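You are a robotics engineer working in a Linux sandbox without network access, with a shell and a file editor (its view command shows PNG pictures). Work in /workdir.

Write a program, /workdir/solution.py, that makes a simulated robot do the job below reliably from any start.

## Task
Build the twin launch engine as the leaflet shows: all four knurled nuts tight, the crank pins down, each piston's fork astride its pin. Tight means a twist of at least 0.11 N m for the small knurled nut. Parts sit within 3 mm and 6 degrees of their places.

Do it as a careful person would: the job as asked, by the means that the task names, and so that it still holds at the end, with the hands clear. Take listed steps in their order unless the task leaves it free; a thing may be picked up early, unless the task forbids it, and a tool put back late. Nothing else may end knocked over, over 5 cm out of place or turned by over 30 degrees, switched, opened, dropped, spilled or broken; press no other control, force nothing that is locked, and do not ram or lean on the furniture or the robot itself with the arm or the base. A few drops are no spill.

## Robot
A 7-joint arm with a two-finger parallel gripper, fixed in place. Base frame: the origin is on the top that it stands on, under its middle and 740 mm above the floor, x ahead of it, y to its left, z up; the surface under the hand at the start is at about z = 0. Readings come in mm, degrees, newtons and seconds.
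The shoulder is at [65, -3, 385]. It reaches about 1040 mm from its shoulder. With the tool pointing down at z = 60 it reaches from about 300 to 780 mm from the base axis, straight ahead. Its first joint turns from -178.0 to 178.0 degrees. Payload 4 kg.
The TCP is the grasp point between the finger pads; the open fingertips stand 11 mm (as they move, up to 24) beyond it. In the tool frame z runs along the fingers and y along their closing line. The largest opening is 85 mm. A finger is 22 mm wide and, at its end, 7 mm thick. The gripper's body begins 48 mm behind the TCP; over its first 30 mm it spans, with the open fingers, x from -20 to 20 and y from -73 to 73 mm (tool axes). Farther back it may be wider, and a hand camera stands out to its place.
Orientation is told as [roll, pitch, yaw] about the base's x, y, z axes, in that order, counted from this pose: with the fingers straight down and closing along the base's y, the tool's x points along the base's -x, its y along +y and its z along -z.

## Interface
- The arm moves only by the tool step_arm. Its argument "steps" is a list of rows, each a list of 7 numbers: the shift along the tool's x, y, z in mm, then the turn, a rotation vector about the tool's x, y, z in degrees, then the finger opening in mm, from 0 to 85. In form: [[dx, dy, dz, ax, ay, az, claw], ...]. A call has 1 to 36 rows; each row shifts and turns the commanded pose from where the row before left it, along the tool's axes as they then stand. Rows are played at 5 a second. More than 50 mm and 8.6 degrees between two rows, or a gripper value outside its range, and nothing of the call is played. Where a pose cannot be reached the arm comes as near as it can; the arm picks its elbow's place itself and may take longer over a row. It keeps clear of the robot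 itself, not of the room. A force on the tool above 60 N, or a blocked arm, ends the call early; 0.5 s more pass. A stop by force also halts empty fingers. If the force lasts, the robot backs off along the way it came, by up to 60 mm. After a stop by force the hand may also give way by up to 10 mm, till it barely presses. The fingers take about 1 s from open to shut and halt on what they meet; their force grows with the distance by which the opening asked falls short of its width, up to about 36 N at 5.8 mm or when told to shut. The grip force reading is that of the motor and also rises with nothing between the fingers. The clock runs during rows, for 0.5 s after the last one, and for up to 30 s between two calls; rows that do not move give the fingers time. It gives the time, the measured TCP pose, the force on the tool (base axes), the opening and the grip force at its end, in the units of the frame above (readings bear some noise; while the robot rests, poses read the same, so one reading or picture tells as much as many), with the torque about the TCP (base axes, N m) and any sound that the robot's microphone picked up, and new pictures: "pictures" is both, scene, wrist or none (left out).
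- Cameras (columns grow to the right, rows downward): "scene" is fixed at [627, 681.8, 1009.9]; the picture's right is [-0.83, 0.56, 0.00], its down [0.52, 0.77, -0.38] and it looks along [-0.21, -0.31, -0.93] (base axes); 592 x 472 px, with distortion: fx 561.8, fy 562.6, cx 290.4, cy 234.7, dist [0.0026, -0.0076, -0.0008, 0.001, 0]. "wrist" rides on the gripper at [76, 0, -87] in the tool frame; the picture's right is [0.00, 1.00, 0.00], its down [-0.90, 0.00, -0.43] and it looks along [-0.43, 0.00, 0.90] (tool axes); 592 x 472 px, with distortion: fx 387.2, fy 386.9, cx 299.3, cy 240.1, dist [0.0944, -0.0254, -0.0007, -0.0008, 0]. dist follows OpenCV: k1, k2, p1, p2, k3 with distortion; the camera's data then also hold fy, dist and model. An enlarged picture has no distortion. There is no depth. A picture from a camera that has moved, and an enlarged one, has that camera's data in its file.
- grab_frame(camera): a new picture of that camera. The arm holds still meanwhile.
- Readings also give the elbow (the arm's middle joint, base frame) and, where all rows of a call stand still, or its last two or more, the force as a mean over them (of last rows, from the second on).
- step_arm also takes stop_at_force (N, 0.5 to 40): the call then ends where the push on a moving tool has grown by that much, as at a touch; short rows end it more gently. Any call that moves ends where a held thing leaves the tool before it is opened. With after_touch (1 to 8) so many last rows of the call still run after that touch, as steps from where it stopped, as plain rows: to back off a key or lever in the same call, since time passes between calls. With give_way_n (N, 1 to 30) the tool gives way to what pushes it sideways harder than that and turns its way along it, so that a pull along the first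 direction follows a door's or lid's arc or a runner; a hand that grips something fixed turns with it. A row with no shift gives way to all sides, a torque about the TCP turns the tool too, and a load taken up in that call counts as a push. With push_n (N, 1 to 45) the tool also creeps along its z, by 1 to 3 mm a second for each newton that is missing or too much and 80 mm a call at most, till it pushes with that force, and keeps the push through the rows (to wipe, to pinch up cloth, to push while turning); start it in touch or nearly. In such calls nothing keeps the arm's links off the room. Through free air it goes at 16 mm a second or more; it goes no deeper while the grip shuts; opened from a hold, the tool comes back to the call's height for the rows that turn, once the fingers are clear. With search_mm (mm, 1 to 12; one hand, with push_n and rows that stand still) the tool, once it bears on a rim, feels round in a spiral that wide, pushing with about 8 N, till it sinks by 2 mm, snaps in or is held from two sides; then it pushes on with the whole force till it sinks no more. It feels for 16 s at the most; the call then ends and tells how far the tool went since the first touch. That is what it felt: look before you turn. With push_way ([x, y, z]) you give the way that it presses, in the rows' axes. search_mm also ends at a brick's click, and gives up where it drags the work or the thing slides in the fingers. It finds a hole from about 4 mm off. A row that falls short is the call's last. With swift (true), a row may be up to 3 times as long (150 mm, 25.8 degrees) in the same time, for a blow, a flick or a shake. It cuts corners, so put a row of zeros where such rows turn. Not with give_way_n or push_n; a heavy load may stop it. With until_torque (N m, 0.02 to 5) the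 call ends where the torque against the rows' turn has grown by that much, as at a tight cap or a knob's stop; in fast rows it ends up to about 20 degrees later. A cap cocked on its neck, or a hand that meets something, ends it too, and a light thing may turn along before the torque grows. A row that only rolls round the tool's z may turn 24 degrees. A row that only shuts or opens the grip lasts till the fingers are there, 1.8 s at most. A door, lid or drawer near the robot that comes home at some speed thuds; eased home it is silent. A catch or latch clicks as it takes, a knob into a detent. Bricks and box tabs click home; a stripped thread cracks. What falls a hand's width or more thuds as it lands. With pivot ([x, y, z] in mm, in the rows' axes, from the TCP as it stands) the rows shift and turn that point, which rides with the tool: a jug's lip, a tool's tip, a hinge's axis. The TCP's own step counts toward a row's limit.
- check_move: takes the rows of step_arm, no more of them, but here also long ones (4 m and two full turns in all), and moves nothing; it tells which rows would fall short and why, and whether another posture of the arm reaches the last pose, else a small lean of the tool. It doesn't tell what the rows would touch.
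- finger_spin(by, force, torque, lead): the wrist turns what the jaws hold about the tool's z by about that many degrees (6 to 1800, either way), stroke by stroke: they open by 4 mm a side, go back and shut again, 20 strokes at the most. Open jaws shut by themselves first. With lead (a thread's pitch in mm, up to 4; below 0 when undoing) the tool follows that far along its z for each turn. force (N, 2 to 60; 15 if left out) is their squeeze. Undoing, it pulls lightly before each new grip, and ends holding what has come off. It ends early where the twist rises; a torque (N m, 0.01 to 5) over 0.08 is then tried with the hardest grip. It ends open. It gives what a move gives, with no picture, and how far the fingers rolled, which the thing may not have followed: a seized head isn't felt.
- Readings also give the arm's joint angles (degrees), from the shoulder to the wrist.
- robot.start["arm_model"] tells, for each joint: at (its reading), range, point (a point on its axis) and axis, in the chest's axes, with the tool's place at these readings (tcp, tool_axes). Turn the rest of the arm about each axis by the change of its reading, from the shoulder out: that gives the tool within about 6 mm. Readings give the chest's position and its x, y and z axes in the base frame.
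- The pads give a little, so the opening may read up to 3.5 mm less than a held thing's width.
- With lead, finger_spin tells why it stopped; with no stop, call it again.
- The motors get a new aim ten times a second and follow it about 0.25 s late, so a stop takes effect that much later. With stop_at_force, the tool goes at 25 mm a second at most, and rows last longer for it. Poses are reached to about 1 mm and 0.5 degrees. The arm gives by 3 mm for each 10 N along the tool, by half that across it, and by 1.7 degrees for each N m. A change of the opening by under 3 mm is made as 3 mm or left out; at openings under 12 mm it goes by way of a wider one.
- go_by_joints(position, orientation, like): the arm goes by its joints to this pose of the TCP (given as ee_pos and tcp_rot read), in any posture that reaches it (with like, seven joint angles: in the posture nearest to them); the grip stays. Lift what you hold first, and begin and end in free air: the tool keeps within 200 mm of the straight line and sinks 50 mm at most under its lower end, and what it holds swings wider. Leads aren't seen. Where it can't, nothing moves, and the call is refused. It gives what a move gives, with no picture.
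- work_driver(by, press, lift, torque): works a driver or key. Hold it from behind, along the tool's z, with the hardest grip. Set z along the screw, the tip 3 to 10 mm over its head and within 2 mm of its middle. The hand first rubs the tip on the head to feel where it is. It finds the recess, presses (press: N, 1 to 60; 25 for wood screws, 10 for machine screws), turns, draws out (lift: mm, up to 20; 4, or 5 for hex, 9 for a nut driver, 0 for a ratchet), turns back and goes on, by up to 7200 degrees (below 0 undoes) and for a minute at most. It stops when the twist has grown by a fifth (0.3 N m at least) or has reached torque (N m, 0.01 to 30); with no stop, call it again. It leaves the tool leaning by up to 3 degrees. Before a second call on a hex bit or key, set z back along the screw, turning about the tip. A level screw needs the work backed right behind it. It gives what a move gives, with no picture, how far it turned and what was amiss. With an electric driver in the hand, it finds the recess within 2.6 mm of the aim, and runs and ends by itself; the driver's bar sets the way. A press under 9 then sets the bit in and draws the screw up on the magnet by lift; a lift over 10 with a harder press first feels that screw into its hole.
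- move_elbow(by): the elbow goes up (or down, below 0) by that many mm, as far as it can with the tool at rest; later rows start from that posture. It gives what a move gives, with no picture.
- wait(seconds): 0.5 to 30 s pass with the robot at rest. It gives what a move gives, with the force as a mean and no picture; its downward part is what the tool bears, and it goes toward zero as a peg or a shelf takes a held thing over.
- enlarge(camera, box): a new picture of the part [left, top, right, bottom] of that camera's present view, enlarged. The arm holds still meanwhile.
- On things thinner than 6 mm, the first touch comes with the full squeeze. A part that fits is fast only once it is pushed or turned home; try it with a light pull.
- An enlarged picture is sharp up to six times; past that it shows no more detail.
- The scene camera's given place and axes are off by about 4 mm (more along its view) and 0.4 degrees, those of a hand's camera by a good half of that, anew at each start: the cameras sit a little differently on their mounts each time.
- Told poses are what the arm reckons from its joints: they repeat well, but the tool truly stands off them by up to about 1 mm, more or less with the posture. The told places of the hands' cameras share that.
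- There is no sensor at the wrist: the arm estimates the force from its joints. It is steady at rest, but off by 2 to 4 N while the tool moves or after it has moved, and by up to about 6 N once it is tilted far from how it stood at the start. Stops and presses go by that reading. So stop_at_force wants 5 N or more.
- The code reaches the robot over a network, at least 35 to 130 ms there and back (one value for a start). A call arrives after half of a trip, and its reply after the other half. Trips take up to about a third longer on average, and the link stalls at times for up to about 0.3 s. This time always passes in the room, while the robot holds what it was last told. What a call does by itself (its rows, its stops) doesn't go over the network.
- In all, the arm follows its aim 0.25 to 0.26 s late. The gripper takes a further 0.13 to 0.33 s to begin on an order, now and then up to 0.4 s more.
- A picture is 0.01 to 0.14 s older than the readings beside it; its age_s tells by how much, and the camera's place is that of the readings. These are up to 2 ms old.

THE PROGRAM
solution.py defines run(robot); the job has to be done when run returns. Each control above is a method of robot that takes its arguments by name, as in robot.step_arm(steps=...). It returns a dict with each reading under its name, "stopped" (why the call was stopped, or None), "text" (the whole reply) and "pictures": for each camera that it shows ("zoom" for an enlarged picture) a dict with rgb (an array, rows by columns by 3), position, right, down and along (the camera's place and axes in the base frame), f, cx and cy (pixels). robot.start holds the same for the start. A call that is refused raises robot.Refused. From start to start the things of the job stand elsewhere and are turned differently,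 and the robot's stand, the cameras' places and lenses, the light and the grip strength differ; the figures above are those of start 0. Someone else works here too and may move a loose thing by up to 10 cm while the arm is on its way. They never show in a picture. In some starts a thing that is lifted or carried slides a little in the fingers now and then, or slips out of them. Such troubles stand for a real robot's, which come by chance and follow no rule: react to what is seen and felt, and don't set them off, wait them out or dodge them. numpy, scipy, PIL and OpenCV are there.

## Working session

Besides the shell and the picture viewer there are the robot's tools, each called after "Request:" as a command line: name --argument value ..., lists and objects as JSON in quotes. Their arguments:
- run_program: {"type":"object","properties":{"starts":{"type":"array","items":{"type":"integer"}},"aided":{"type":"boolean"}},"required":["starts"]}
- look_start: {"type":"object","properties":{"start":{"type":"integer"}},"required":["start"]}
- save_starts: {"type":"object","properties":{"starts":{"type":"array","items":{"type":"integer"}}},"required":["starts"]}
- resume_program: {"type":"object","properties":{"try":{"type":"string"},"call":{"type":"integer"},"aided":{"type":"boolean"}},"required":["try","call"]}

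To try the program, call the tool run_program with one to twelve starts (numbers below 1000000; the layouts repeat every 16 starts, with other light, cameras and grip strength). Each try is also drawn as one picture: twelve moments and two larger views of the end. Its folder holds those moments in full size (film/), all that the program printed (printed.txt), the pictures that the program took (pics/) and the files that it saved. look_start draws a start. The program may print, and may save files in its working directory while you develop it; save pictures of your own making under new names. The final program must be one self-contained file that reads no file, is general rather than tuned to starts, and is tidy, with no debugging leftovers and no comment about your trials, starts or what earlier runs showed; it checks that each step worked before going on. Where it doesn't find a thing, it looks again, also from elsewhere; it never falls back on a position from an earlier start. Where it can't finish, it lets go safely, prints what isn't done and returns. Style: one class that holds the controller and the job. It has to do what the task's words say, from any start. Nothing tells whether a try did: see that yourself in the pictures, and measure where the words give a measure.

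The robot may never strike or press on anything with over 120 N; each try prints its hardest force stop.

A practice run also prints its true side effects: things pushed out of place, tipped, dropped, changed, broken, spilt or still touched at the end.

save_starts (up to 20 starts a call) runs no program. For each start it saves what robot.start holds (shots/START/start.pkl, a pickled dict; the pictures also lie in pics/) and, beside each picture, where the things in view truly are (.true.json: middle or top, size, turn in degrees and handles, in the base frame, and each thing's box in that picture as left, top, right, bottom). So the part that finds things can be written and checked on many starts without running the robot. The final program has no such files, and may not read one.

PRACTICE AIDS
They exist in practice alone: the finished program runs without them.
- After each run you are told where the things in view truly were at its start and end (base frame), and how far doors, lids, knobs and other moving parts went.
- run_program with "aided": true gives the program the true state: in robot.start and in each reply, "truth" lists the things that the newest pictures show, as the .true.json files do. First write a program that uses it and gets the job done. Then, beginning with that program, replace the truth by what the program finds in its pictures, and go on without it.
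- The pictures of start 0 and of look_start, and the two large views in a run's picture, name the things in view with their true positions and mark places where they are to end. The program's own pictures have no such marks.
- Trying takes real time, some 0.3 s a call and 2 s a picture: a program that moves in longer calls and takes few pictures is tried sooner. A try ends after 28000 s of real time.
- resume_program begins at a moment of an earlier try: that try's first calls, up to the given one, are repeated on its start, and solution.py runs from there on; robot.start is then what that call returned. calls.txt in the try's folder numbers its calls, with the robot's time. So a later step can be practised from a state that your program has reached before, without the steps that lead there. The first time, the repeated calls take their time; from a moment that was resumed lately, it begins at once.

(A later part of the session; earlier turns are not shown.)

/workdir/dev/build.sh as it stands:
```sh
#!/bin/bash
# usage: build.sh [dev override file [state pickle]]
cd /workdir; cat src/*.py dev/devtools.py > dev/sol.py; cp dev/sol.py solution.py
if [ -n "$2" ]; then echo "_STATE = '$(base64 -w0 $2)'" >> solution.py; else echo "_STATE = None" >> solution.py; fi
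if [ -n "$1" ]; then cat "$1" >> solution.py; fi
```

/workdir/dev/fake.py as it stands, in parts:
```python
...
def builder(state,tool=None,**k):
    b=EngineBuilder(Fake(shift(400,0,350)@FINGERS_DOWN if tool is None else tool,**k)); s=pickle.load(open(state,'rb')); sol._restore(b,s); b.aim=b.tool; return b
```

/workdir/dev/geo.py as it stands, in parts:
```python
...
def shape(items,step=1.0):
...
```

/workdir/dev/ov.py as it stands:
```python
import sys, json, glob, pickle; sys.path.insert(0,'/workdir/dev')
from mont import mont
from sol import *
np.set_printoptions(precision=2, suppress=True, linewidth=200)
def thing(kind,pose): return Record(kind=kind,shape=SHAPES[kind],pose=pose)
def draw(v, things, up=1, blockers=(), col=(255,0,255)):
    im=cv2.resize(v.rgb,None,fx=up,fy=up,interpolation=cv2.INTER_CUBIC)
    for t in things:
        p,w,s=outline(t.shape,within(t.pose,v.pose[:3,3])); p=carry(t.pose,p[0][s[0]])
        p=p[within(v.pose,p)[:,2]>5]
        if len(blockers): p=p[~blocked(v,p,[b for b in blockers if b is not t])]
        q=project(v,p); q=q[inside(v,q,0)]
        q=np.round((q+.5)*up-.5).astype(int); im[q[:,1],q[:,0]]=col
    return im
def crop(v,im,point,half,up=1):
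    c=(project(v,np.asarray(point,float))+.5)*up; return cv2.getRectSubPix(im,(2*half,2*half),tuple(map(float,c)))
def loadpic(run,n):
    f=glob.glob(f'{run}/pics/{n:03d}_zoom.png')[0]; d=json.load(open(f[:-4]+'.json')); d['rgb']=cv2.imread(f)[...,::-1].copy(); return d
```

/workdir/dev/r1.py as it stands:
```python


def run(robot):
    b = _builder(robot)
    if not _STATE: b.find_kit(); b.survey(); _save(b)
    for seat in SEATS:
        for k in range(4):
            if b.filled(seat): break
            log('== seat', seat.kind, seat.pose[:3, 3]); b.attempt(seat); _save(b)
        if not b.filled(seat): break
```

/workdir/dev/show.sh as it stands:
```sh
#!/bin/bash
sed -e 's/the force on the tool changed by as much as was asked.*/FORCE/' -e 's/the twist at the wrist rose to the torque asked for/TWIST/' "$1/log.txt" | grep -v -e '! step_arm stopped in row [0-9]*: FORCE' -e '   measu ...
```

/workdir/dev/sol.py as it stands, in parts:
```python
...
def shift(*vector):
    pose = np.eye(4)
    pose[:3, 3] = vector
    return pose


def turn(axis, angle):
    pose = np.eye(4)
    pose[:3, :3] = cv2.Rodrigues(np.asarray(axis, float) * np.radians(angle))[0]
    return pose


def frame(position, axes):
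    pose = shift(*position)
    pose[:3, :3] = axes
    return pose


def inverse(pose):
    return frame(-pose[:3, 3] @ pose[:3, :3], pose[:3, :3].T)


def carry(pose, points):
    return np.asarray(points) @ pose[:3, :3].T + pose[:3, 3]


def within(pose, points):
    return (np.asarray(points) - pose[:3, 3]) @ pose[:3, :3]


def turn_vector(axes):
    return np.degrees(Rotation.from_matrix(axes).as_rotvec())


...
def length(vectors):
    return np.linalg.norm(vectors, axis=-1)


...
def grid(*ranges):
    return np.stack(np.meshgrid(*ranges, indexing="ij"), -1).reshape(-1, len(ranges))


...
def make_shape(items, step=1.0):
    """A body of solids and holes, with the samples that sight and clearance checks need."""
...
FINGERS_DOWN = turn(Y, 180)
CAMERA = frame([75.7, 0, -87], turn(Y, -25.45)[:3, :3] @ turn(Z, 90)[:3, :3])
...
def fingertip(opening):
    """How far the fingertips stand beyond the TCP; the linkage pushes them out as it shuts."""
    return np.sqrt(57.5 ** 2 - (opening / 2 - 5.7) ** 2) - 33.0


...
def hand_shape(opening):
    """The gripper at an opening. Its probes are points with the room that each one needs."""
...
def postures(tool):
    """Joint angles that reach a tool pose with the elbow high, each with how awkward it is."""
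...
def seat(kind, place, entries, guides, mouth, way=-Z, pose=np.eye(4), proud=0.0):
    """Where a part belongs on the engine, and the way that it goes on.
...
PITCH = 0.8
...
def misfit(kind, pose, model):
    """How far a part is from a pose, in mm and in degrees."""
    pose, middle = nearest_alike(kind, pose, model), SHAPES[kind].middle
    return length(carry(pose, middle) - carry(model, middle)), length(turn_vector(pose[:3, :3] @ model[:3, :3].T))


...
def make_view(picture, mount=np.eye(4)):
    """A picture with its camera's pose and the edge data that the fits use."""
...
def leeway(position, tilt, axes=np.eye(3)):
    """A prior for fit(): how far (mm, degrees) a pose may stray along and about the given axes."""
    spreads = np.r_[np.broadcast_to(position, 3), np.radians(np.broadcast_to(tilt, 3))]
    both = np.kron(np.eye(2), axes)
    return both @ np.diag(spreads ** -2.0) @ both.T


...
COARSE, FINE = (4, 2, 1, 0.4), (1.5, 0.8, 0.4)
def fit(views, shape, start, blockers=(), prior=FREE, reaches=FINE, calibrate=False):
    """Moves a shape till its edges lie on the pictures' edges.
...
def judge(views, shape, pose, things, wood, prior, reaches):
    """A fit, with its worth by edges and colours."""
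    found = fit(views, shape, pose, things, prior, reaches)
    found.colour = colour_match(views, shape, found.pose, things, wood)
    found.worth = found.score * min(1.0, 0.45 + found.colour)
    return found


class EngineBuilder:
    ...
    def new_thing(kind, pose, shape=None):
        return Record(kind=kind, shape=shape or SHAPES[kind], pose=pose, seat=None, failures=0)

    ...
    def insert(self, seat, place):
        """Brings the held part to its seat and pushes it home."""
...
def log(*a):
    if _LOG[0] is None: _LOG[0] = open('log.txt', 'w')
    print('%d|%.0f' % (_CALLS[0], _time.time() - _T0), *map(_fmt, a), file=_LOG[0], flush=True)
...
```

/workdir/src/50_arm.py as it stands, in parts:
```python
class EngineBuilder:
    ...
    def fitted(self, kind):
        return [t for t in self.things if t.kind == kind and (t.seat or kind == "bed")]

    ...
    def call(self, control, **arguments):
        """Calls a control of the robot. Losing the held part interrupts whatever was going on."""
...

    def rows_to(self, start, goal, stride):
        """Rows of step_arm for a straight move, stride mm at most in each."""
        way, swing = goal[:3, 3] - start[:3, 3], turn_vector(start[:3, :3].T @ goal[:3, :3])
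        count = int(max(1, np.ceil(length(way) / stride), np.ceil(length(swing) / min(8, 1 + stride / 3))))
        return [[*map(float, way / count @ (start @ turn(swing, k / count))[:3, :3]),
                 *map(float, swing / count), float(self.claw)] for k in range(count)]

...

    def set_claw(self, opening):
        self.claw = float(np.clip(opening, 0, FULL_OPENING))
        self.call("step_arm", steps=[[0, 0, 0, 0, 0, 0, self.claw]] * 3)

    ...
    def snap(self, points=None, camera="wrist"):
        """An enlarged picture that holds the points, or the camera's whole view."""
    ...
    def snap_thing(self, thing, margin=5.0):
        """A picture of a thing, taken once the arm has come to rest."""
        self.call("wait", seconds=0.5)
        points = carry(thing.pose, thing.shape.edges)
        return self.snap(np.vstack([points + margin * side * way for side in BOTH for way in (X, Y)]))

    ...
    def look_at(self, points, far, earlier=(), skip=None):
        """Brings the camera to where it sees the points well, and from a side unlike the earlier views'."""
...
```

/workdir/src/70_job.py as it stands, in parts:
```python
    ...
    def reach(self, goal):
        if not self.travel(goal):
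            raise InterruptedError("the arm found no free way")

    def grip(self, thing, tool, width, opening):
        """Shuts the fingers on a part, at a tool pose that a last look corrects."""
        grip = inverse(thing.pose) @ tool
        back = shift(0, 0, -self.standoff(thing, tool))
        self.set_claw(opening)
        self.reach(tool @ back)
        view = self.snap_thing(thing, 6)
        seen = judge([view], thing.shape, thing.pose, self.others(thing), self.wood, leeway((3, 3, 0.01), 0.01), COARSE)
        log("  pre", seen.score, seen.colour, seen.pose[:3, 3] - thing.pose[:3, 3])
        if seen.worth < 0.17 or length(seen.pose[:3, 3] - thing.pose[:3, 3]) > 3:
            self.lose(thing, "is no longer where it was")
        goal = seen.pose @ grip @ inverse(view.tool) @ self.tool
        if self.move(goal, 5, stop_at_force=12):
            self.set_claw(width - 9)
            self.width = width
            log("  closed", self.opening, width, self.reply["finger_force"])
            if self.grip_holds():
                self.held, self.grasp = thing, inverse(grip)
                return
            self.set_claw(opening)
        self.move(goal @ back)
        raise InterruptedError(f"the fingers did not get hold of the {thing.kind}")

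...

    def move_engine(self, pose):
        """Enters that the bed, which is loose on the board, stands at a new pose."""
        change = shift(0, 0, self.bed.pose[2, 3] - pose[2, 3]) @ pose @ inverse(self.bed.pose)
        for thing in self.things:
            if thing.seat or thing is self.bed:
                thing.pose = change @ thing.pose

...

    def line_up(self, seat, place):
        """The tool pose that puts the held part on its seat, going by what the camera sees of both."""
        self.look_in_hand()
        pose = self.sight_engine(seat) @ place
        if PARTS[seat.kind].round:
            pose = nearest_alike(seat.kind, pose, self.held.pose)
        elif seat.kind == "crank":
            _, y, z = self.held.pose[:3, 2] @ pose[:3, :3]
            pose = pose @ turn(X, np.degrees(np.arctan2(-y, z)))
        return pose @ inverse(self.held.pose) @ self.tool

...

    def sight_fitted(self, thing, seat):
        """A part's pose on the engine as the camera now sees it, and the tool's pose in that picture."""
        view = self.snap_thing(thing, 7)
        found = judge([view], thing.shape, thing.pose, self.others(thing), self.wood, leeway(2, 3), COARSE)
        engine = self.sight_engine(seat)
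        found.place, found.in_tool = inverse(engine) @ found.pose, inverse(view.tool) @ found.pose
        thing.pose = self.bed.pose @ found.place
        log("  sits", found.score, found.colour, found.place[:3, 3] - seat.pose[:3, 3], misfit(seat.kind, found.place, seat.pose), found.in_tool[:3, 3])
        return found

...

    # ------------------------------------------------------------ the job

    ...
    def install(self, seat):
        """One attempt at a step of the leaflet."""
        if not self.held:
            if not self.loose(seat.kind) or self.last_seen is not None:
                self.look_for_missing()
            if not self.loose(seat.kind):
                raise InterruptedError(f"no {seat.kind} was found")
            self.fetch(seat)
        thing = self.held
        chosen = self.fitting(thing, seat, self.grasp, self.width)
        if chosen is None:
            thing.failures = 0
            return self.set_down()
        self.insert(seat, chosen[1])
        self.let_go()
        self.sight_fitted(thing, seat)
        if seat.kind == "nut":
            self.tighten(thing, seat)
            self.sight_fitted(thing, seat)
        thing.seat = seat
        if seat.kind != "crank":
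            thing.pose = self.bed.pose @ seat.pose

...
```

```bash
cd /workdir; dev/show.sh runs/029_start1 150
```

```text
4|3 [1.44 0.00 0.00 0.00 0.00 0.00] [0.10 0.00 0.00] [0.00 0.00 0.00]
6|5 [2.16 0.00 0.00 0.00 0.00 0.00] [3.70 0.20 0.10] [0.00 0.00 0.00]
8|6 [5.04 0.00 0.00 0.00 0.00 0.00] [2.60 -0.70 0.10] [0.00 0.00 0.00]
10|8 [0.00 9.36 0.00 0.00 0.00 0.00] [1.30 10.60 -0.40] [0.00 0.00 0.00]
12|10 [0.00 0.00 0.00 1.44 0.00 0.00] [-0.10 0.40 -0.10] [1.00 0.20 -0.00]
14|12 [0.00 0.00 0.00 0.00 2.16 0.00] [-0.40 0.00 0.10] [0.40 2.00 -0.04]
16|14 [0.00 0.00 0.00 0.00 0.00 5.04] [0.12 0.09 -0.60] [0.02 -0.27 5.11]
18|16 [0.00 0.00 0.14 0.00 0.00 0.14] [0.00 0.00 0.00] [0.00 0.00 0.00]
```

```bash
cd /workdir; ls runs/028_start1/*.pkl; cat > /tmp/v.py <<'EOF'
import sys; sys.path.insert(0,'/workdir/dev')
from fake import *
b=builder('runs/028_start1/state_0276.pkl')
ims=[]
for n in (324,334,354,411):
    fs=sorted(glob.glob('runs/028_start1/pics/*_zoom.png')); k=[int(f.split('/')[-1][:3]) for f in fs]; m=max(x for x in k if x<=n)
    v=make_view(loadpic('runs/028_start1',m),b.mount); 
    ims.append(draw(v,[t for t in b.things if t.kind in('bed','keep')],blockers=[t for t in b.things if t.seat or t.kind=='bed'])); print(m,v.rgb.shape)
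cv2.imwrite('/tmp/o.png',np.vstack([np.hstack(ims[:2]),np.hstack(ims[2:])])[...,::-1])
EOF
python3 /tmp/v.py
```

```text
runs/028_start1/state_0182.pkl
runs/028_start1/state_0276.pkl
runs/028_start1/state_0365.pkl
runs/028_start1/state_0441.pkl
runs/028_start1/state_0467.pkl
runs/028_start1/state_0471.pkl
runs/028_start1/state_0475.pkl
320 (476, 592, 3)
332 (476, 592, 3)
348 (476, 592, 3)
408 (476, 592, 3)
```

View /tmp/o.png

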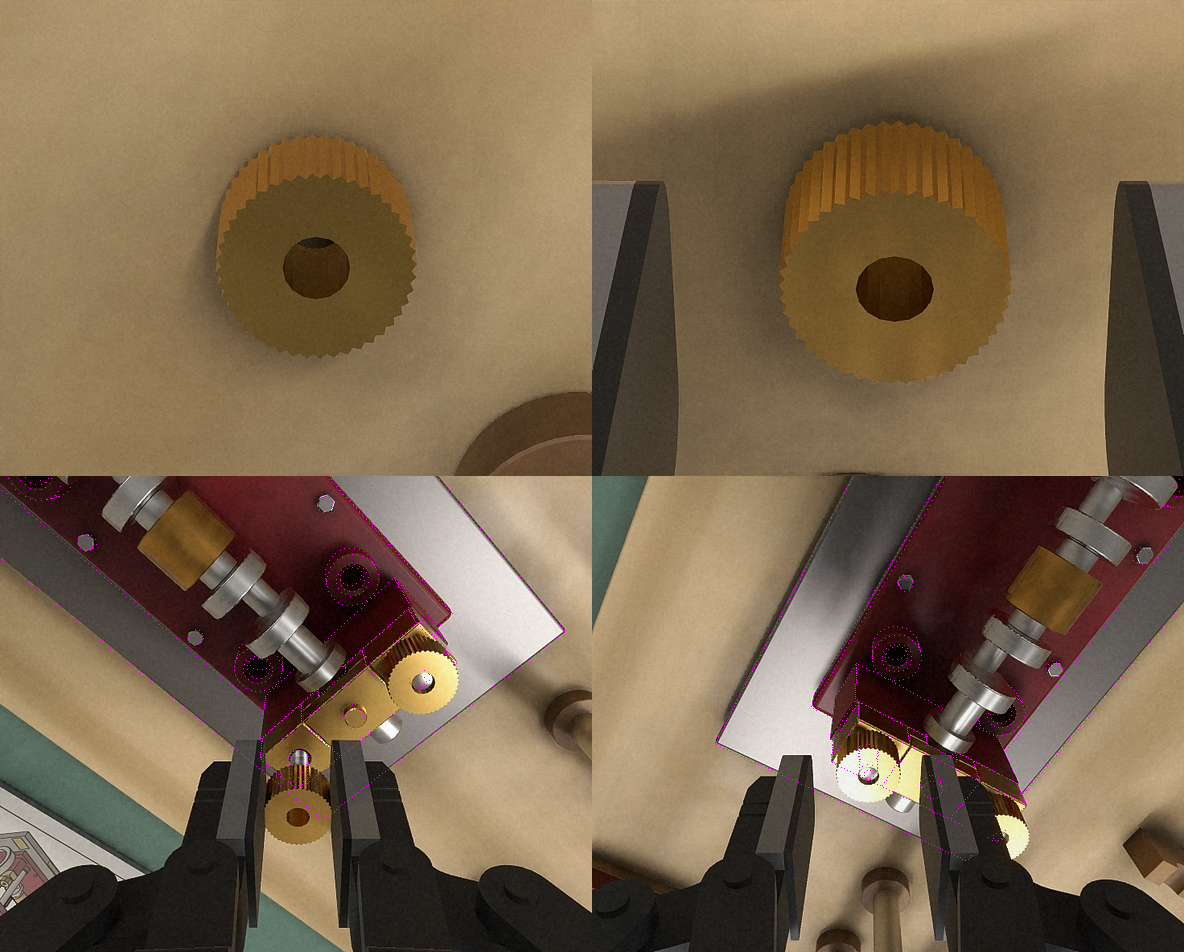

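```bash
cd /workdir; cat > /tmp/v.py <<'EOF'
import sys; sys.path.insert(0,'/workdir/dev')
from fake import *
b=builder('runs/028_start1/state_0276.pkl')
fs=sorted(glob.glob('runs/028_start1/pics/*_zoom.png')); k=[int(f.split('/')[-1][:3]) for f in fs]; print([x for x in k if 340<x<410])
v=make_view(loadpic('runs/028_start1',max(x for x in k if x<=378)),b.mount); v.blockers=[thing('nut',np.eye(4))]; v.blockers=[b.new_thing('hand',v.told@inverse(CAMERA),hand_shape(26))]
cv2.imwrite('/tmp/o.png',draw(v,[t for t in b.things if t.kind in('bed','keep')],up=2,blockers=[t for t in b.things if t.seat or t.kind=='bed'])[...,::-1])
EOF
python3 /tmp/v.py
```

```text
[342, 343, 347, 348, 356, 357, 363, 364, 369, 370, 374, 375, 380, 381, 385, 386, 390, 391, 396, 397, 401, 402, 407, 408]
```

View /tmp/o.png

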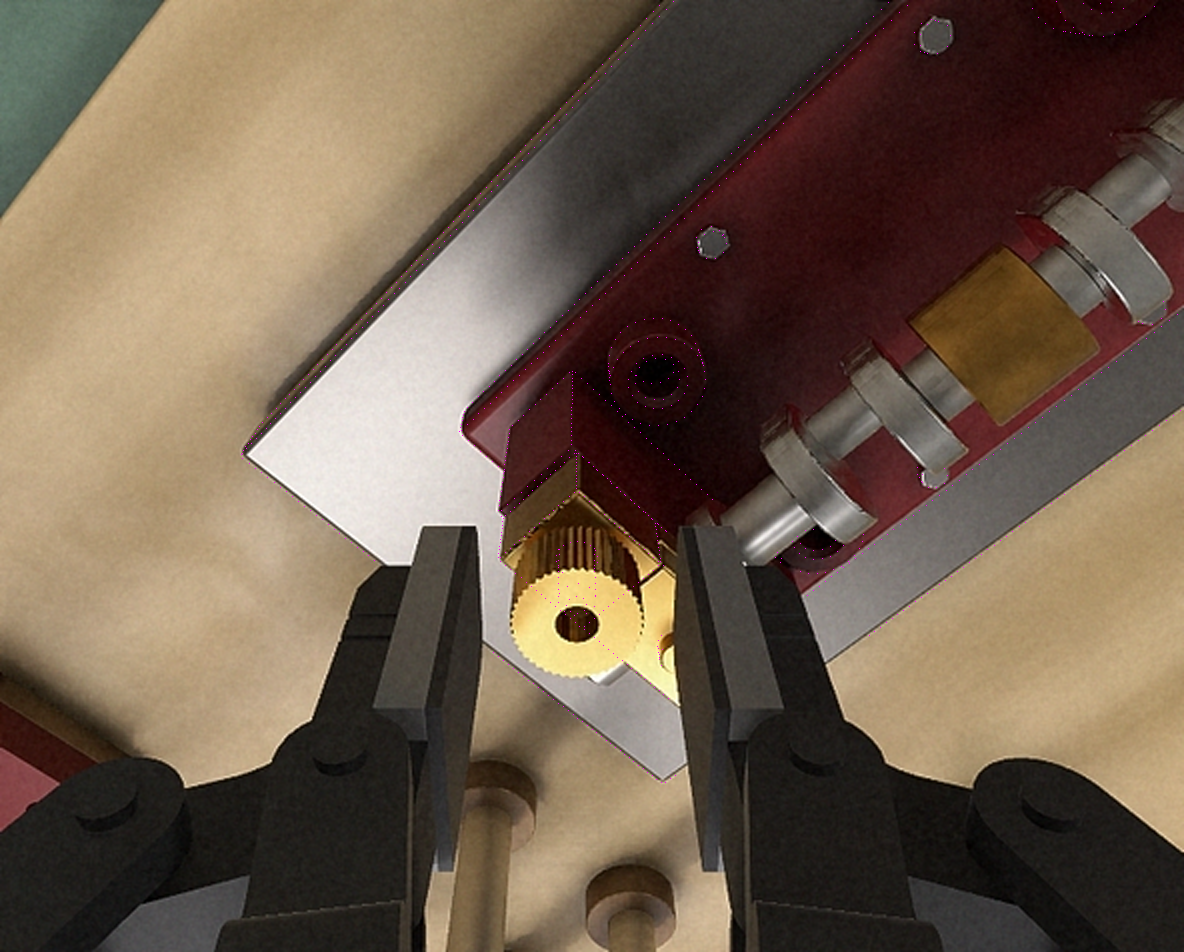

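```bash
cd /workdir
python3 - <<'EOF'
s=open('src/50_arm.py').read()
a=s.index('    def rows_to'); b=s.index('    def set_claw')
s=s[:a]+'''    def rows_to(self, goal, stride):
        """Rows of step_arm for a straight move, and where they end: shifts go by tenths of a mm."""
        start = pose = self.aim
        way, swing = goal[:3, 3] - start[:3, 3], turn_vector(start[:3, :3].T @ goal[:3, :3])
        count = int(max(1, np.ceil(length(way) / stride), np.ceil(length(swing) / min(8, 1 + stride / 3))))
        rows = []
        for share in np.linspace(0, 1, count + 1)[1:]:
            step = np.round(within(pose, start[:3, 3] + share * way), 1)
            twist = np.round(turn_vector(pose[:3, :3].T @ (start @ turn(swing, share))[:3, :3]), 2)
            rows.append([*step.tolist(), *twist.tolist(), self.claw])
            pose = pose @ shift(*step) @ turn(twist, 1)
        return rows, pose

    def move(self, goal, stride=20, **options):
        """Moves the tool straight to a pose. Tells whether it got there without a stop."""
        rows, end = self.rows_to(goal, stride)
        for first in range(0, len(rows), 36):
            reply = self.call("step_arm", steps=rows[first:first + 36], **options)
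            if reply["stopped"] or "out of reach" in reply["text"]:
                self.aim = self.tool
                return False
        self.aim = end
        return True

'''+s[b:]
open('src/50_arm.py','w').write(s)

s=open('src/70_job.py').read()
s=s.replace("            self.set_claw(width - 9)\n","            self.set_claw(0)\n")
a=s.index('    def move_engine'); b=s.index('    def line_up')
s=s[:a]+'''    def engine_shape(self, things):
        """One shape, in the engine's frame, for some of the things that make up the engine."""
        return make_shape([Record(**{**vars(solid), "pose": inverse(self.bed.pose) @ thing.pose @ solid.pose})
                           for thing in things for solid in thing.shape.solids + thing.shape.holes], 1.3)

    def find_engine(self):
        """Measures anew where the bed, which is loose on the board, stands."""
        views, points = [], carry(self.bed.pose, self.bed.shape.points)
        for _ in range(3):
            if self.look_at(points, 300, views, self.bed):
                views.append(self.snap_thing(self.bed, 15))
        level = leeway((10, 10, 0.01), (0.01, 0.01, 4))
        found = max((fit(views, self.bed.shape, shift(*offset) @ self.bed.pose, self.others(self.bed), level, (6, *COARSE))
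                     for offset in grid([-8, 0, 8], [-8, 0, 8], [0])), key=lambda result: result.score)
        log("  engine", found.score, within(self.kit, found.pose[:3, 3]), turn_vector(found.pose[:3, :3] @ self.kit[:3, :3].T))
        if found.score < 0.25:
            raise InterruptedError("the engine bed could not be measured")
        pose = shift(*found.pose[:3, 3]) @ turn(Z, np.degrees(np.arctan2(found.pose[1, 0], found.pose[0, 0])))
        for thing in self.things:
            if thing.seat:
                thing.pose = pose @ inverse(self.bed.pose) @ thing.pose
        self.bed.pose, self.engine_lost = pose, False

    def sight_engine(self, seat):
        """The engine's pose, going by the parts around a seat as the camera now sees them."""
        engine, guides = self.bed.pose, [thing for kind in seat.guides for thing in self.fitted(kind)]
        view = self.snap(carry(engine @ shift(*seat.pose[:2, 3], seat.mouth), grid([-55, 55], [-45, 45], [-25, 0])))
        others = [thing for thing in self.things if not any(thing is guide for guide in guides)]
        found = fit([view], self.engine_shape(guides), engine, others, leeway((2, 2, 0.7), 0.01), (3, *FINE))
        log("  guide", found.score, found.extent, within(engine, found.pose[:3, 3]))
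        if found.score < 0.22 or length(found.pose[:2, 3] - engine[:2, 3]) > 2.5:
            self.engine_lost = True
            raise InterruptedError("the engine is not where it was")
        return found.pose

'''+s[b:]
a=s.index('    def sight_fitted'); b=s.index('    # ------------------------------------------------------------ the job')
s=s[:a]+'''    def sight(self, thing):
        """A fit of a part close to the hand, which also tells where it is in the tool's frame."""
        view = self.snap_thing(thing, 7)
        found = judge([view], thing.shape, thing.pose, self.others(thing), self.wood, leeway(2, 3), COARSE)
        found.in_tool = inverse(view.tool) @ found.pose
        return found

    def sight_fitted(self, thing, seat):
        """A part's pose on the engine as the camera now sees it."""
        found = self.sight(thing)
        place = inverse(self.sight_engine(seat)) @ found.pose
        thing.pose = self.bed.pose @ place
        log("  sits", found.score, found.colour, place[:3, 3] - seat.pose[:3, 3], misfit(seat.kind, place, seat.pose), found.in_tool[:3, 3])
        return place

    def turn_nut(self, angle, strokes):
        """Turns the nut between the fingers in strokes, following its thread."""
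        rows = angle // 24
        stroke = ([[0, 0, 0, 0, 0, 0, 0]] + [[0, 0, 0.1 * (row % 2), 0, 0, 24, 0] for row in range(rows)]
                  + [[0, 0, 0, 0, 0, 0, self.claw]] + [[0, 0, 0, 0, 0, -24, self.claw]] * rows)
        if not self.call("step_arm", steps=stroke * strokes)["stopped"]:
            self.aim = self.aim @ shift(0, 0, 0.1 * (rows // 2) * strokes)

    def tighten(self, nut, seat):
        """Runs a nut down its stud with the tool on the stud's axis, and tightens it."""
        hold = shift(0, 0, fingertip(17) - 1)
        tools = [shift(*nut.pose[:3, 3] + 18 * Z) @ hold @ turn(Z, yaw) @ FINGERS_DOWN for yaw in range(0, 360, 15)]
        self.set_claw(26)
        upright = min(tools, key=lambda tool: abs(postures(tool)[0][1][6] - 96))
        self.reach(upright)
        for _ in range(16):
            seen = self.sight(nut)
            nut.pose = seen.pose
            height = seen.pose[2, 3] - seat.pose[2, 3]
            log("  nut", seen.score, height, seen.in_tool[:3, 3], self.reply["ft_force"])
            self.move(hold @ frame(carry(self.tool, seen.in_tool[:3, 3]), upright[:3, :3]), 5, stop_at_force=10)
            if height > 1.6:
                self.turn_nut(192, 2)
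            else:
                self.call("finger_spin", by=800, lead=PITCH, torque=0.12)
                self.aim = self.tool
                if "twist" in str(self.reply["stopped"]):
                    break
            nut.pose[2, 3] = self.tool[2, 3] - hold[2, 3]
        self.turn_nut(72, 1)
        log("  tight", self.reply["stopped"], self.joints[6], self.reply["ft_force"])
        self.move(shift(0, 0, 18) @ self.aim)

'''+s[b:]
s=s.replace('''        """One attempt at a step of the leaflet."""
''','''        """One attempt at a step of the leaflet."""
        if self.engine_lost:
            self.find_engine()
''')
open('src/70_job.py','w').write(s)
EOF
dev/build.sh dev/r1.py runs/025_start1/state_0165.pkl
```

```text
(no output)
```

Request:
resume_program --try "025_start1" --call 165

```text
start 1: the program ran to its end; ended at 1356 s after 531 calls; force stops 0; side effects: none; picture: runs/030_start1/film.png
truly, at the start (base frame, mm): bright twin crank middle [560.0, 326.0, 30.0], turned 90.0 degrees; brass bearing keep middle [532.0, 8.0, 18.0], turned -175.0 degrees; brass bearing keep middle [495.0, 60.0, 18.0], turned 90.0 degrees; maroon disc wheel middle [606.0, 416.0, 48.0], turned -162.0 degrees; turned pillar middle [513.0, 122.0, 61.0], turned 90.0 degrees; turned pillar middle [463.0, 122.0, 61.0], turned 90.0 degrees; turned pillar middle [513.0, 169.0, 61.0], turned 90.0 degrees; turned pillar middle [463.0, 169.0, 61.0], turned 90.0 degrees; maroon cylinder platform middle [363.0, 63.0, 24.0], turned 90.0 degrees; lagged cylinder middle [555.0, 568.0, 38.0], turned 90.0 degrees; fork-ended piston middle [370.0, 520.0, 87.0], turned 90.0 degrees; brass gland head middle [450.0, 534.0, 23.0], turned 71.0 degrees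; lagged cylinder middle [364.0, 658.0, 38.0], turned -149.0 degrees; fork-ended piston middle [370.0, 610.0, 87.0], turned 90.0 degrees; brass gland head middle [533.0, 707.0, 13.0], turned 56.0 degrees; small knurled nut middle [590.0, 208.0, 18.0], turned 87.0 degrees
truly, at the end (base frame, mm): bright twin crank middle [420.0, 338.0, 62.0], turned 90.0 degrees; brass bearing keep middle [420.0, 387.0, 72.0], turned -90.0 degrees; maroon disc wheel middle [420.0, 416.0, 65.0], turned -90.0 degrees; turned pillar middle [440.0, 368.0, 85.0], turned 89.0 degrees; turned pillar middle [463.0, 122.0, 61.0], turned 104.0 degrees; turned pillar middle [399.0, 282.0, 85.0], turned -29.0 degrees; turned pillar middle [440.0, 282.0, 85.0], turned 60.0 degrees; maroon cylinder platform middle [363.0, 63.0, 24.0], turned 90.0 degrees; lagged cylinder middle [555.0, 568.0, 38.0], turned 90.0 degrees; fork-ended piston middle [370.0, 520.0, 87.0], turned 90.0 degrees; brass gland head middle [450.0, 534.0, 23.0], turned 71.0 degrees; lagged cylinder middle [364.0, 658.0, 38.0], turned -149.0 degrees; fork-ended piston middle [370.0, 610.0, 87.0], turned 90.0 degrees; brass gland head middle [533.0, 708.0, 13.0], turned 56.0 degrees; small knurled nut middle [399.0, 387.0, 84.0], turned 95.0 degrees; small knurled nut middle [441.0, 387.0, 84.0], turned -25.0 degrees
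```

```bash
cd /workdir; tail -3 runs/030_start1/printed.txt; dev/show.sh runs/030_start1 130 | grep -v -e ' pre ' -e ' closed ' | head -190
```

```text
168|2 == seat nut [-62.0 -21.0 83.7]
176|9 inspect nut 2 [-117.3 -170.2 17.65] 0.00 0.30 0.50 (0.98 0.20)
176|10 plan (0.82 True 16.90 28.90 0.00)
182|14 TROUBLE the nut is no longer where it was
182|14 == seat nut [-62.0 -21.0 83.7]
200|27 found nut [-38.2 -160.0 18.80] 0.82 0.78 0.64 0.92
208|34 inspect nut 2 [-38.5 -159.8 17.58] 0.00 0.56 0.86 (1.26 0.82)
208|34 plan (0.83 True 16.90 28.90 0.00)
219|40   hand 16.90 0.66 0.89 [0.32 0.19 -0.20] [-0.02 0.27 0.00]
224|45   hand 16.90 0.54 0.92 [0.05 0.01 -0.05] [0.01 0.11 -0.00]
225|45   guide 0.49 1176.55 [-0.23 0.23 -0.87]
228|47   hand 16.90 0.52 0.96 [-0.00 -0.00 0.02] [0.02 0.08 -0.00]
229|48   guide 0.50 1079.73 [-0.21 0.03 -0.98]
233|52   stop [0.03 0.08 -0.38] (-0.30 -0.60 3.20)
233|52   home nut 0.38 [0.03 0.08 -0.38] (-0.30 -0.60 3.20)
238|54   guide 0.51 1189.59 [-0.30 0.13 -0.86]
238|54   sits 0.52 0.91 [0.18 -0.59 6.19] (6.22 0.63) [1.20 0.14 41.9]
244|58   nut 0.62 5.11 [1.22 -0.95 43.0] (-0.80 -0.70 1.40)
248|68   nut 0.60 4.70 [0.27 -0.11 23.3] (-0.70 0.40 0.30)
252|78   nut 0.62 3.74 [0.03 -0.54 23.5] (0.30 -0.50 0.70)
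256|89   nut 0.63 2.78 [0.11 -0.17 23.6] (-0.50 1.00 1.40)
260|99   nut 0.61 2.27 [0.47 0.11 24.1] (0.50 -0.20 1.50)
264|110   nut 0.63 1.61 [0.05 0.04 23.4] (0.60 -0.20 0.20)
268|120   nut 0.64 0.62 [0.20 0.08 23.2] (-0.60 0.30 0.60)
270|129    ! finger_spin fingers rolled: 1.0 | strokes: 2 | stopped: TWIST
271|131   tight None 77.90 (-0.60 -0.20 0.00)
275|133   guide 0.50 1384.24 [0.06 0.09 0.08]
275|133   sits 0.64 0.74 [0.22 0.08 0.94] (0.97 1.21) [0.90 0.51 40.5]
275|133 == seat nut [-62.0 21.0 83.7]
286|140 inspect nut 2 [-216.2 -129.3 17.75] 0.00 0.57 0.84 (0.50 2.75)
286|144 plan (1.91 True 16.90 28.90 0.00)
297|150   hand 16.90 0.53 0.97 [0.03 0.19 -0.09] [-0.01 0.50 0.00]
302|153   hand 16.90 0.63 0.87 [0.02 0.02 -0.04] [-0.04 -0.23 0.00]
303|154   guide 0.51 1353.10 [0.01 -0.78 -0.01]
306|155   hand 16.90 0.63 0.88 [-0.06 0.01 0.06] [-0.04 -0.07 0.00]
307|156   guide 0.52 1277.23 [0.16 -0.57 -0.20]
311|160   home nut -0.29 [-0.53 0.05 0.29] (-3.80 -1.30 5.40)
316|162   guide 0.54 1348.20 [0.12 -0.49 -0.02]
316|162   sits 0.57 0.88 [-0.29 0.42 5.08] (5.10 0.61) [-7.18 0.40 42.0]
322|165   nut 0.61 4.99 [0.81 0.06 41.3] (-2.20 0.00 1.40)
326|175   nut 0.62 4.52 [0.51 -0.43 22.9] (-0.10 1.70 0.10)
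330|185   nut 0.63 3.58 [0.10 -0.38 23.4] (-0.60 0.00 0.40)
334|194   nut 0.61 2.88 [0.01 -0.26 23.7] (-0.80 0.00 1.10)
338|205   nut 0.61 2.12 [0.13 0.19 23.2] (0.50 0.50 1.70)
342|217   nut 0.62 1.70 [0.82 -0.11 23.2] (0.50 0.60 1.30)
346|227   nut 0.62 0.92 [0.11 0.06 23.4] (0.20 0.40 1.30)
348|235    ! finger_spin fingers rolled: 0.0 | strokes: 2 | stopped: TWIST
349|237   tight None 74.30 (-2.30 1.10 1.60)
353|238   guide 0.37 1182.98 [-0.03 -1.01 -1.85]
353|238   sits 0.63 0.71 [0.61 1.13 2.89] (3.16 1.11) [-0.26 -0.10 41.5]
353|238 == seat nut [62.0 -21.0 83.7]
362|244 inspect nut 2 [-323.2 -17.29 18.04] 0.00 0.62 0.95 (0.43 0.82)
362|245 plan (2.25 True 16.90 28.90 0.00)
373|252   hand 16.90 0.57 0.96 [-0.57 0.19 -0.08] [-0.01 0.60 0.00]
378|256   hand 16.90 0.56 0.97 [0.02 0.01 -0.04] [0.06 0.05 -0.00]
379|257   guide 0.48 1656.18 [-0.46 0.32 -1.00]
382|259   hand 16.90 0.58 0.98 [0.02 0.01 -0.04] [-0.01 -0.17 0.00]
383|259   guide 0.48 1491.27 [-0.55 0.40 -1.20]
387|263   home nut 0.54 [0.20 -0.08 -0.54] (-2.40 -2.00 6.90)
392|266   guide 0.47 1607.02 [-0.42 0.61 -1.10]
392|266   sits 0.54 1.00 [0.56 -0.65 6.47] (6.53 0.62) [0.54 0.17 42.0]
398|269   nut 0.60 5.45 [0.91 -1.11 42.5] (1.20 0.00 4.00)
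402|280   nut 0.62 4.37 [0.27 -0.07 23.6] (-1.90 -0.40 0.30)
406|291   nut 0.63 3.55 [-1.11 0.16 23.5] (-0.80 1.00 1.80)
410|301   nut 0.61 2.65 [-0.79 -0.26 23.7] (0.00 0.70 0.70)
414|313   nut 0.62 2.24 [0.51 -0.14 23.6] (-0.10 0.30 0.10)
418|328   nut 0.63 1.34 [0.34 -0.41 24.1] (-0.30 0.30 1.60)
420|351    ! finger_spin fingers rolled: 252.0 | strokes: 3 | stopped: TWIST
421|355   tight None -105.80 (-0.70 -0.30 2.00)
425|356   guide 0.45 1441.65 [-0.06 -0.06 0.18]
425|356   sits 0.53 0.78 [-0.57 0.01 1.26] (1.38 1.63) [0.39 -0.30 41.9]
425|356 == seat nut [62.0 21.0 83.7]
434|363 inspect nut 2 [-384.0 -145.4 5.89] 0.00 0.57 0.75 (0.97 1.61)
434|363 plan (1.15 True 16.90 28.90 0.00)
445|368   hand 16.90 0.68 0.61 [0.09 0.19 0.65] [0.07 0.40 -0.00]
450|374   hand 16.90 0.57 0.95 [-0.08 0.02 0.10] [0.02 0.20 -0.00]
451|374   guide 0.50 1511.93 [0.05 -0.12 0.04]
454|376   hand 16.90 0.57 0.94 [-0.08 -0.00 0.10] [0.03 -0.09 -0.00]
455|376   guide 0.50 1379.02 [0.09 -0.32 -0.17]
459|380   home nut -0.56 [-0.74 -0.12 0.56] (-2.00 -2.40 4.30)
464|383   guide 0.51 1438.51 [0.08 -0.23 -0.09]
464|383   sits 0.56 0.98 [-0.02 0.19 5.25] (5.25 0.52) [-0.03 0.40 41.8]
470|387   nut 0.56 5.09 [0.59 0.09 42.4] (-1.00 1.10 1.70)
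474|400   nut 0.60 4.38 [-0.39 -0.59 23.8] (0.60 1.00 0.80)
478|413   nut 0.59 3.70 [0.75 0.15 23.7] (-0.50 -0.60 0.80)
482|426   nut 0.57 2.79 [0.03 0.40 23.6] (-0.50 1.60 0.80)
486|440   nut 0.57 2.01 [0.54 -0.37 24.1] (-1.70 1.30 0.50)
490|453   nut 0.60 1.41 [0.76 -0.17 23.0] (0.30 1.50 0.70)
492|475    ! finger_spin fingers rolled: 240.0 | strokes: 3 | stopped: TWIST
493|478   tight None -84.10 (-0.60 1.50 1.70)
497|481   guide 0.50 1398.54 [-0.01 -0.00 -0.25]
497|481   sits 0.57 0.83 [-0.21 0.14 1.16] (1.19 1.17) [0.29 -0.48 41.3]
497|481 == seat wheel [90.8 0.00 66.0]
504|489 inspect wheel 2 [91.6 -186.5 47.5] 90.00 0.55 0.67 (0.48 0.19)
504|489 plan (0.92 True 71.80 83.80 2.25)
513|499   hand 71.60 0.71 0.70 [0.30 0.14 -0.73] [0.00 0.07 0.07]
518|503   hand 71.60 0.67 0.69 [-0.01 -0.01 0.04] [0.00 0.01 0.03]
519|504   guide 0.64 205.61 [-2.05 0.51 -0.69]
522|505   hand 71.60 0.67 0.69 [0.00 0.00 0.01] [-0.00 0.03 -0.00]
523|506   guide 0.53 333.85 [-0.84 0.09 0.33]
527|513   home wheel 1.37 [1.37 -0.04 -0.02] (0.90 6.80 -3.50)
532|516   guide 0.48 815.03 [0.21 -0.01 0.10]
532|516   sits 0.59 0.69 [0.00 -0.01 -0.26] (0.26 0.11) [4.49 0.27 72.3]
532|516 == seat pillar [-43.0 -21.0 84.8]
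539|521 inspect pillar 2 [-155.8 -43.2 60.5] 0.00 0.64 1.00 (0.26 0.04)
539|522 plan (0.68 True 12 24 0.00)
548|528   hand 11.90 0.61 0.99 [-0.42 0.00 0.14] [0.41 0.49 -0.00]
553|532   hand 11.90 0.67 0.87 [0.28 0.04 -0.46] [-0.08 -0.12 0.00]
554|532   guide 0.49 1049.78 [-0.31 0.45 -1.00]
557|534   hand 11.90 0.68 0.80 [0.12 0.01 -0.23] [-0.03 -0.10 0.00]
558|534   guide 0.50 995.72 [-0.25 0.32 -1.04]
562|539   stop [0.27 0.06 -0.96] (0.00 1.50 2.30)
562|539   home pillar 0.96 [0.27 0.06 -0.96] (0.00 1.50 2.30)
567|542   guide 0.47 1153.66 [-0.11 0.50 -1.21]
567|542   sits 0.67 0.72 [0.42 -0.69 2.07] (2.22 0.35) [0.86 -0.13 82.5]
567|542 == seat pillar [-43.0 21.0 84.8]
574|547 inspect pillar 2 [-156.0 -93.2 60.6] 0.00 0.60 0.99 (0.25 0.04)
574|547 plan (0.95 True 12 24 0.00)
583|553   hand 11.90 0.67 0.99 [-1.00 0.20 0.27] [-0.05 0.33 0.00]
588|559   hand 11.90 0.65 0.85 [0.21 0.03 -0.37] [-0.01 -0.06 0.00]
589|559   guide 0.55 1044.24 [0.01 -0.31 0.07]
592|561   hand 11.90 0.67 0.77 [0.18 -0.02 -0.27] [0.01 -0.07 -0.00]
593|561   guide 0.54 999.82 [0.00 -0.28 -0.22]
597|564   home pillar -0.26 [0.41 0.32 0.26] (-0.90 2.00 6.50)
602|568   guide 0.53 1045.08 [0.14 -0.37 -0.04]
602|568   sits 0.62 0.64 [0.22 -0.29 0.56] (0.67 0.28) [0.06 0.34 82.3]
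602|568 == seat pillar [43.0 -21.0 84.8]
609|572 inspect pillar 2 [-203.0 -43.3 60.6] 0.00 0.64 0.99 (0.35 0.04)
609|573 plan (0.83 True 12 24 0.00)
616|579 TROUBLE the pillar slipped out of the fingers
616|579 == seat pillar [43.0 -21.0 84.8]
633|591 found pillar [-112.9 -229.6 0.13] 89.71 0.56 0.42 0.96
640|595 inspect pillar 2 [-203.0 -93.2 60.6] 0.00 0.63 0.99 (0.22 0.04)
640|596 plan (0.54 True 12 24 0.00)
649|602   hand 11.90 0.65 0.99 [-0.12 0.27 0.34] [-0.18 0.56 0.00]
654|605   hand 11.90 0.65 0.87 [0.23 0.00 -0.36] [0.02 -0.10 -0.00]
655|605   guide 0.43 1340.92 [-0.13 0.58 -1.08]
658|607   hand 11.90 0.63 0.81 [-0.02 0.00 0.01] [-0.00 -0.01 0.00]
659|607   guide 0.45 1294.83 [0.02 0.66 -1.21]
663|611   home pillar 0.32 [0.73 0.22 -0.32] (-1.30 -0.80 8.20)
668|614   guide 0.43 1433.06 [-0.29 0.33 -1.28]
668|614   sits 0.63 0.77 [0.45 -0.51 1.71] (1.84 0.27) [0.82 0.52 82.9]
668|614 == seat pillar [43.0 21.0 84.8]
675|618 inspect pillar 2 [-115.0 -229.4 -2.89] 90.00 0.36 0.98 (3.66 0.33)
675|620 plan None
675|620 TROUBLE the pillar cannot be gripped where it lies
675|620 == seat pillar [43.0 21.0 84.8]
682|625 inspect pillar 2 [-119.5 -229.2 -6.52] 90.00 0.42 0.99 (5.82 0.03)
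682|627 plan None
682|627 TROUBLE the pillar cannot be gripped where it lies
682|627 == seat pillar [43.0 21.0 84.8]
689|632 inspect pillar 2 [-119.6 -229.1 -11.68] 90.00 0.44 0.98 (5.16 0.02)
689|635 plan None
689|635 TROUBLE the pillar cannot be gripped where it lies
689|635 == seat pillar [43.0 21.0 84.8]
696|639 inspect pillar 2 [-123.2 -229.1 -12.00] 90.00 0.44 0.98 (3.58 0.01)
696|642 plan None
696|642 TROUBLE the pillar cannot be gripped where it lies
```

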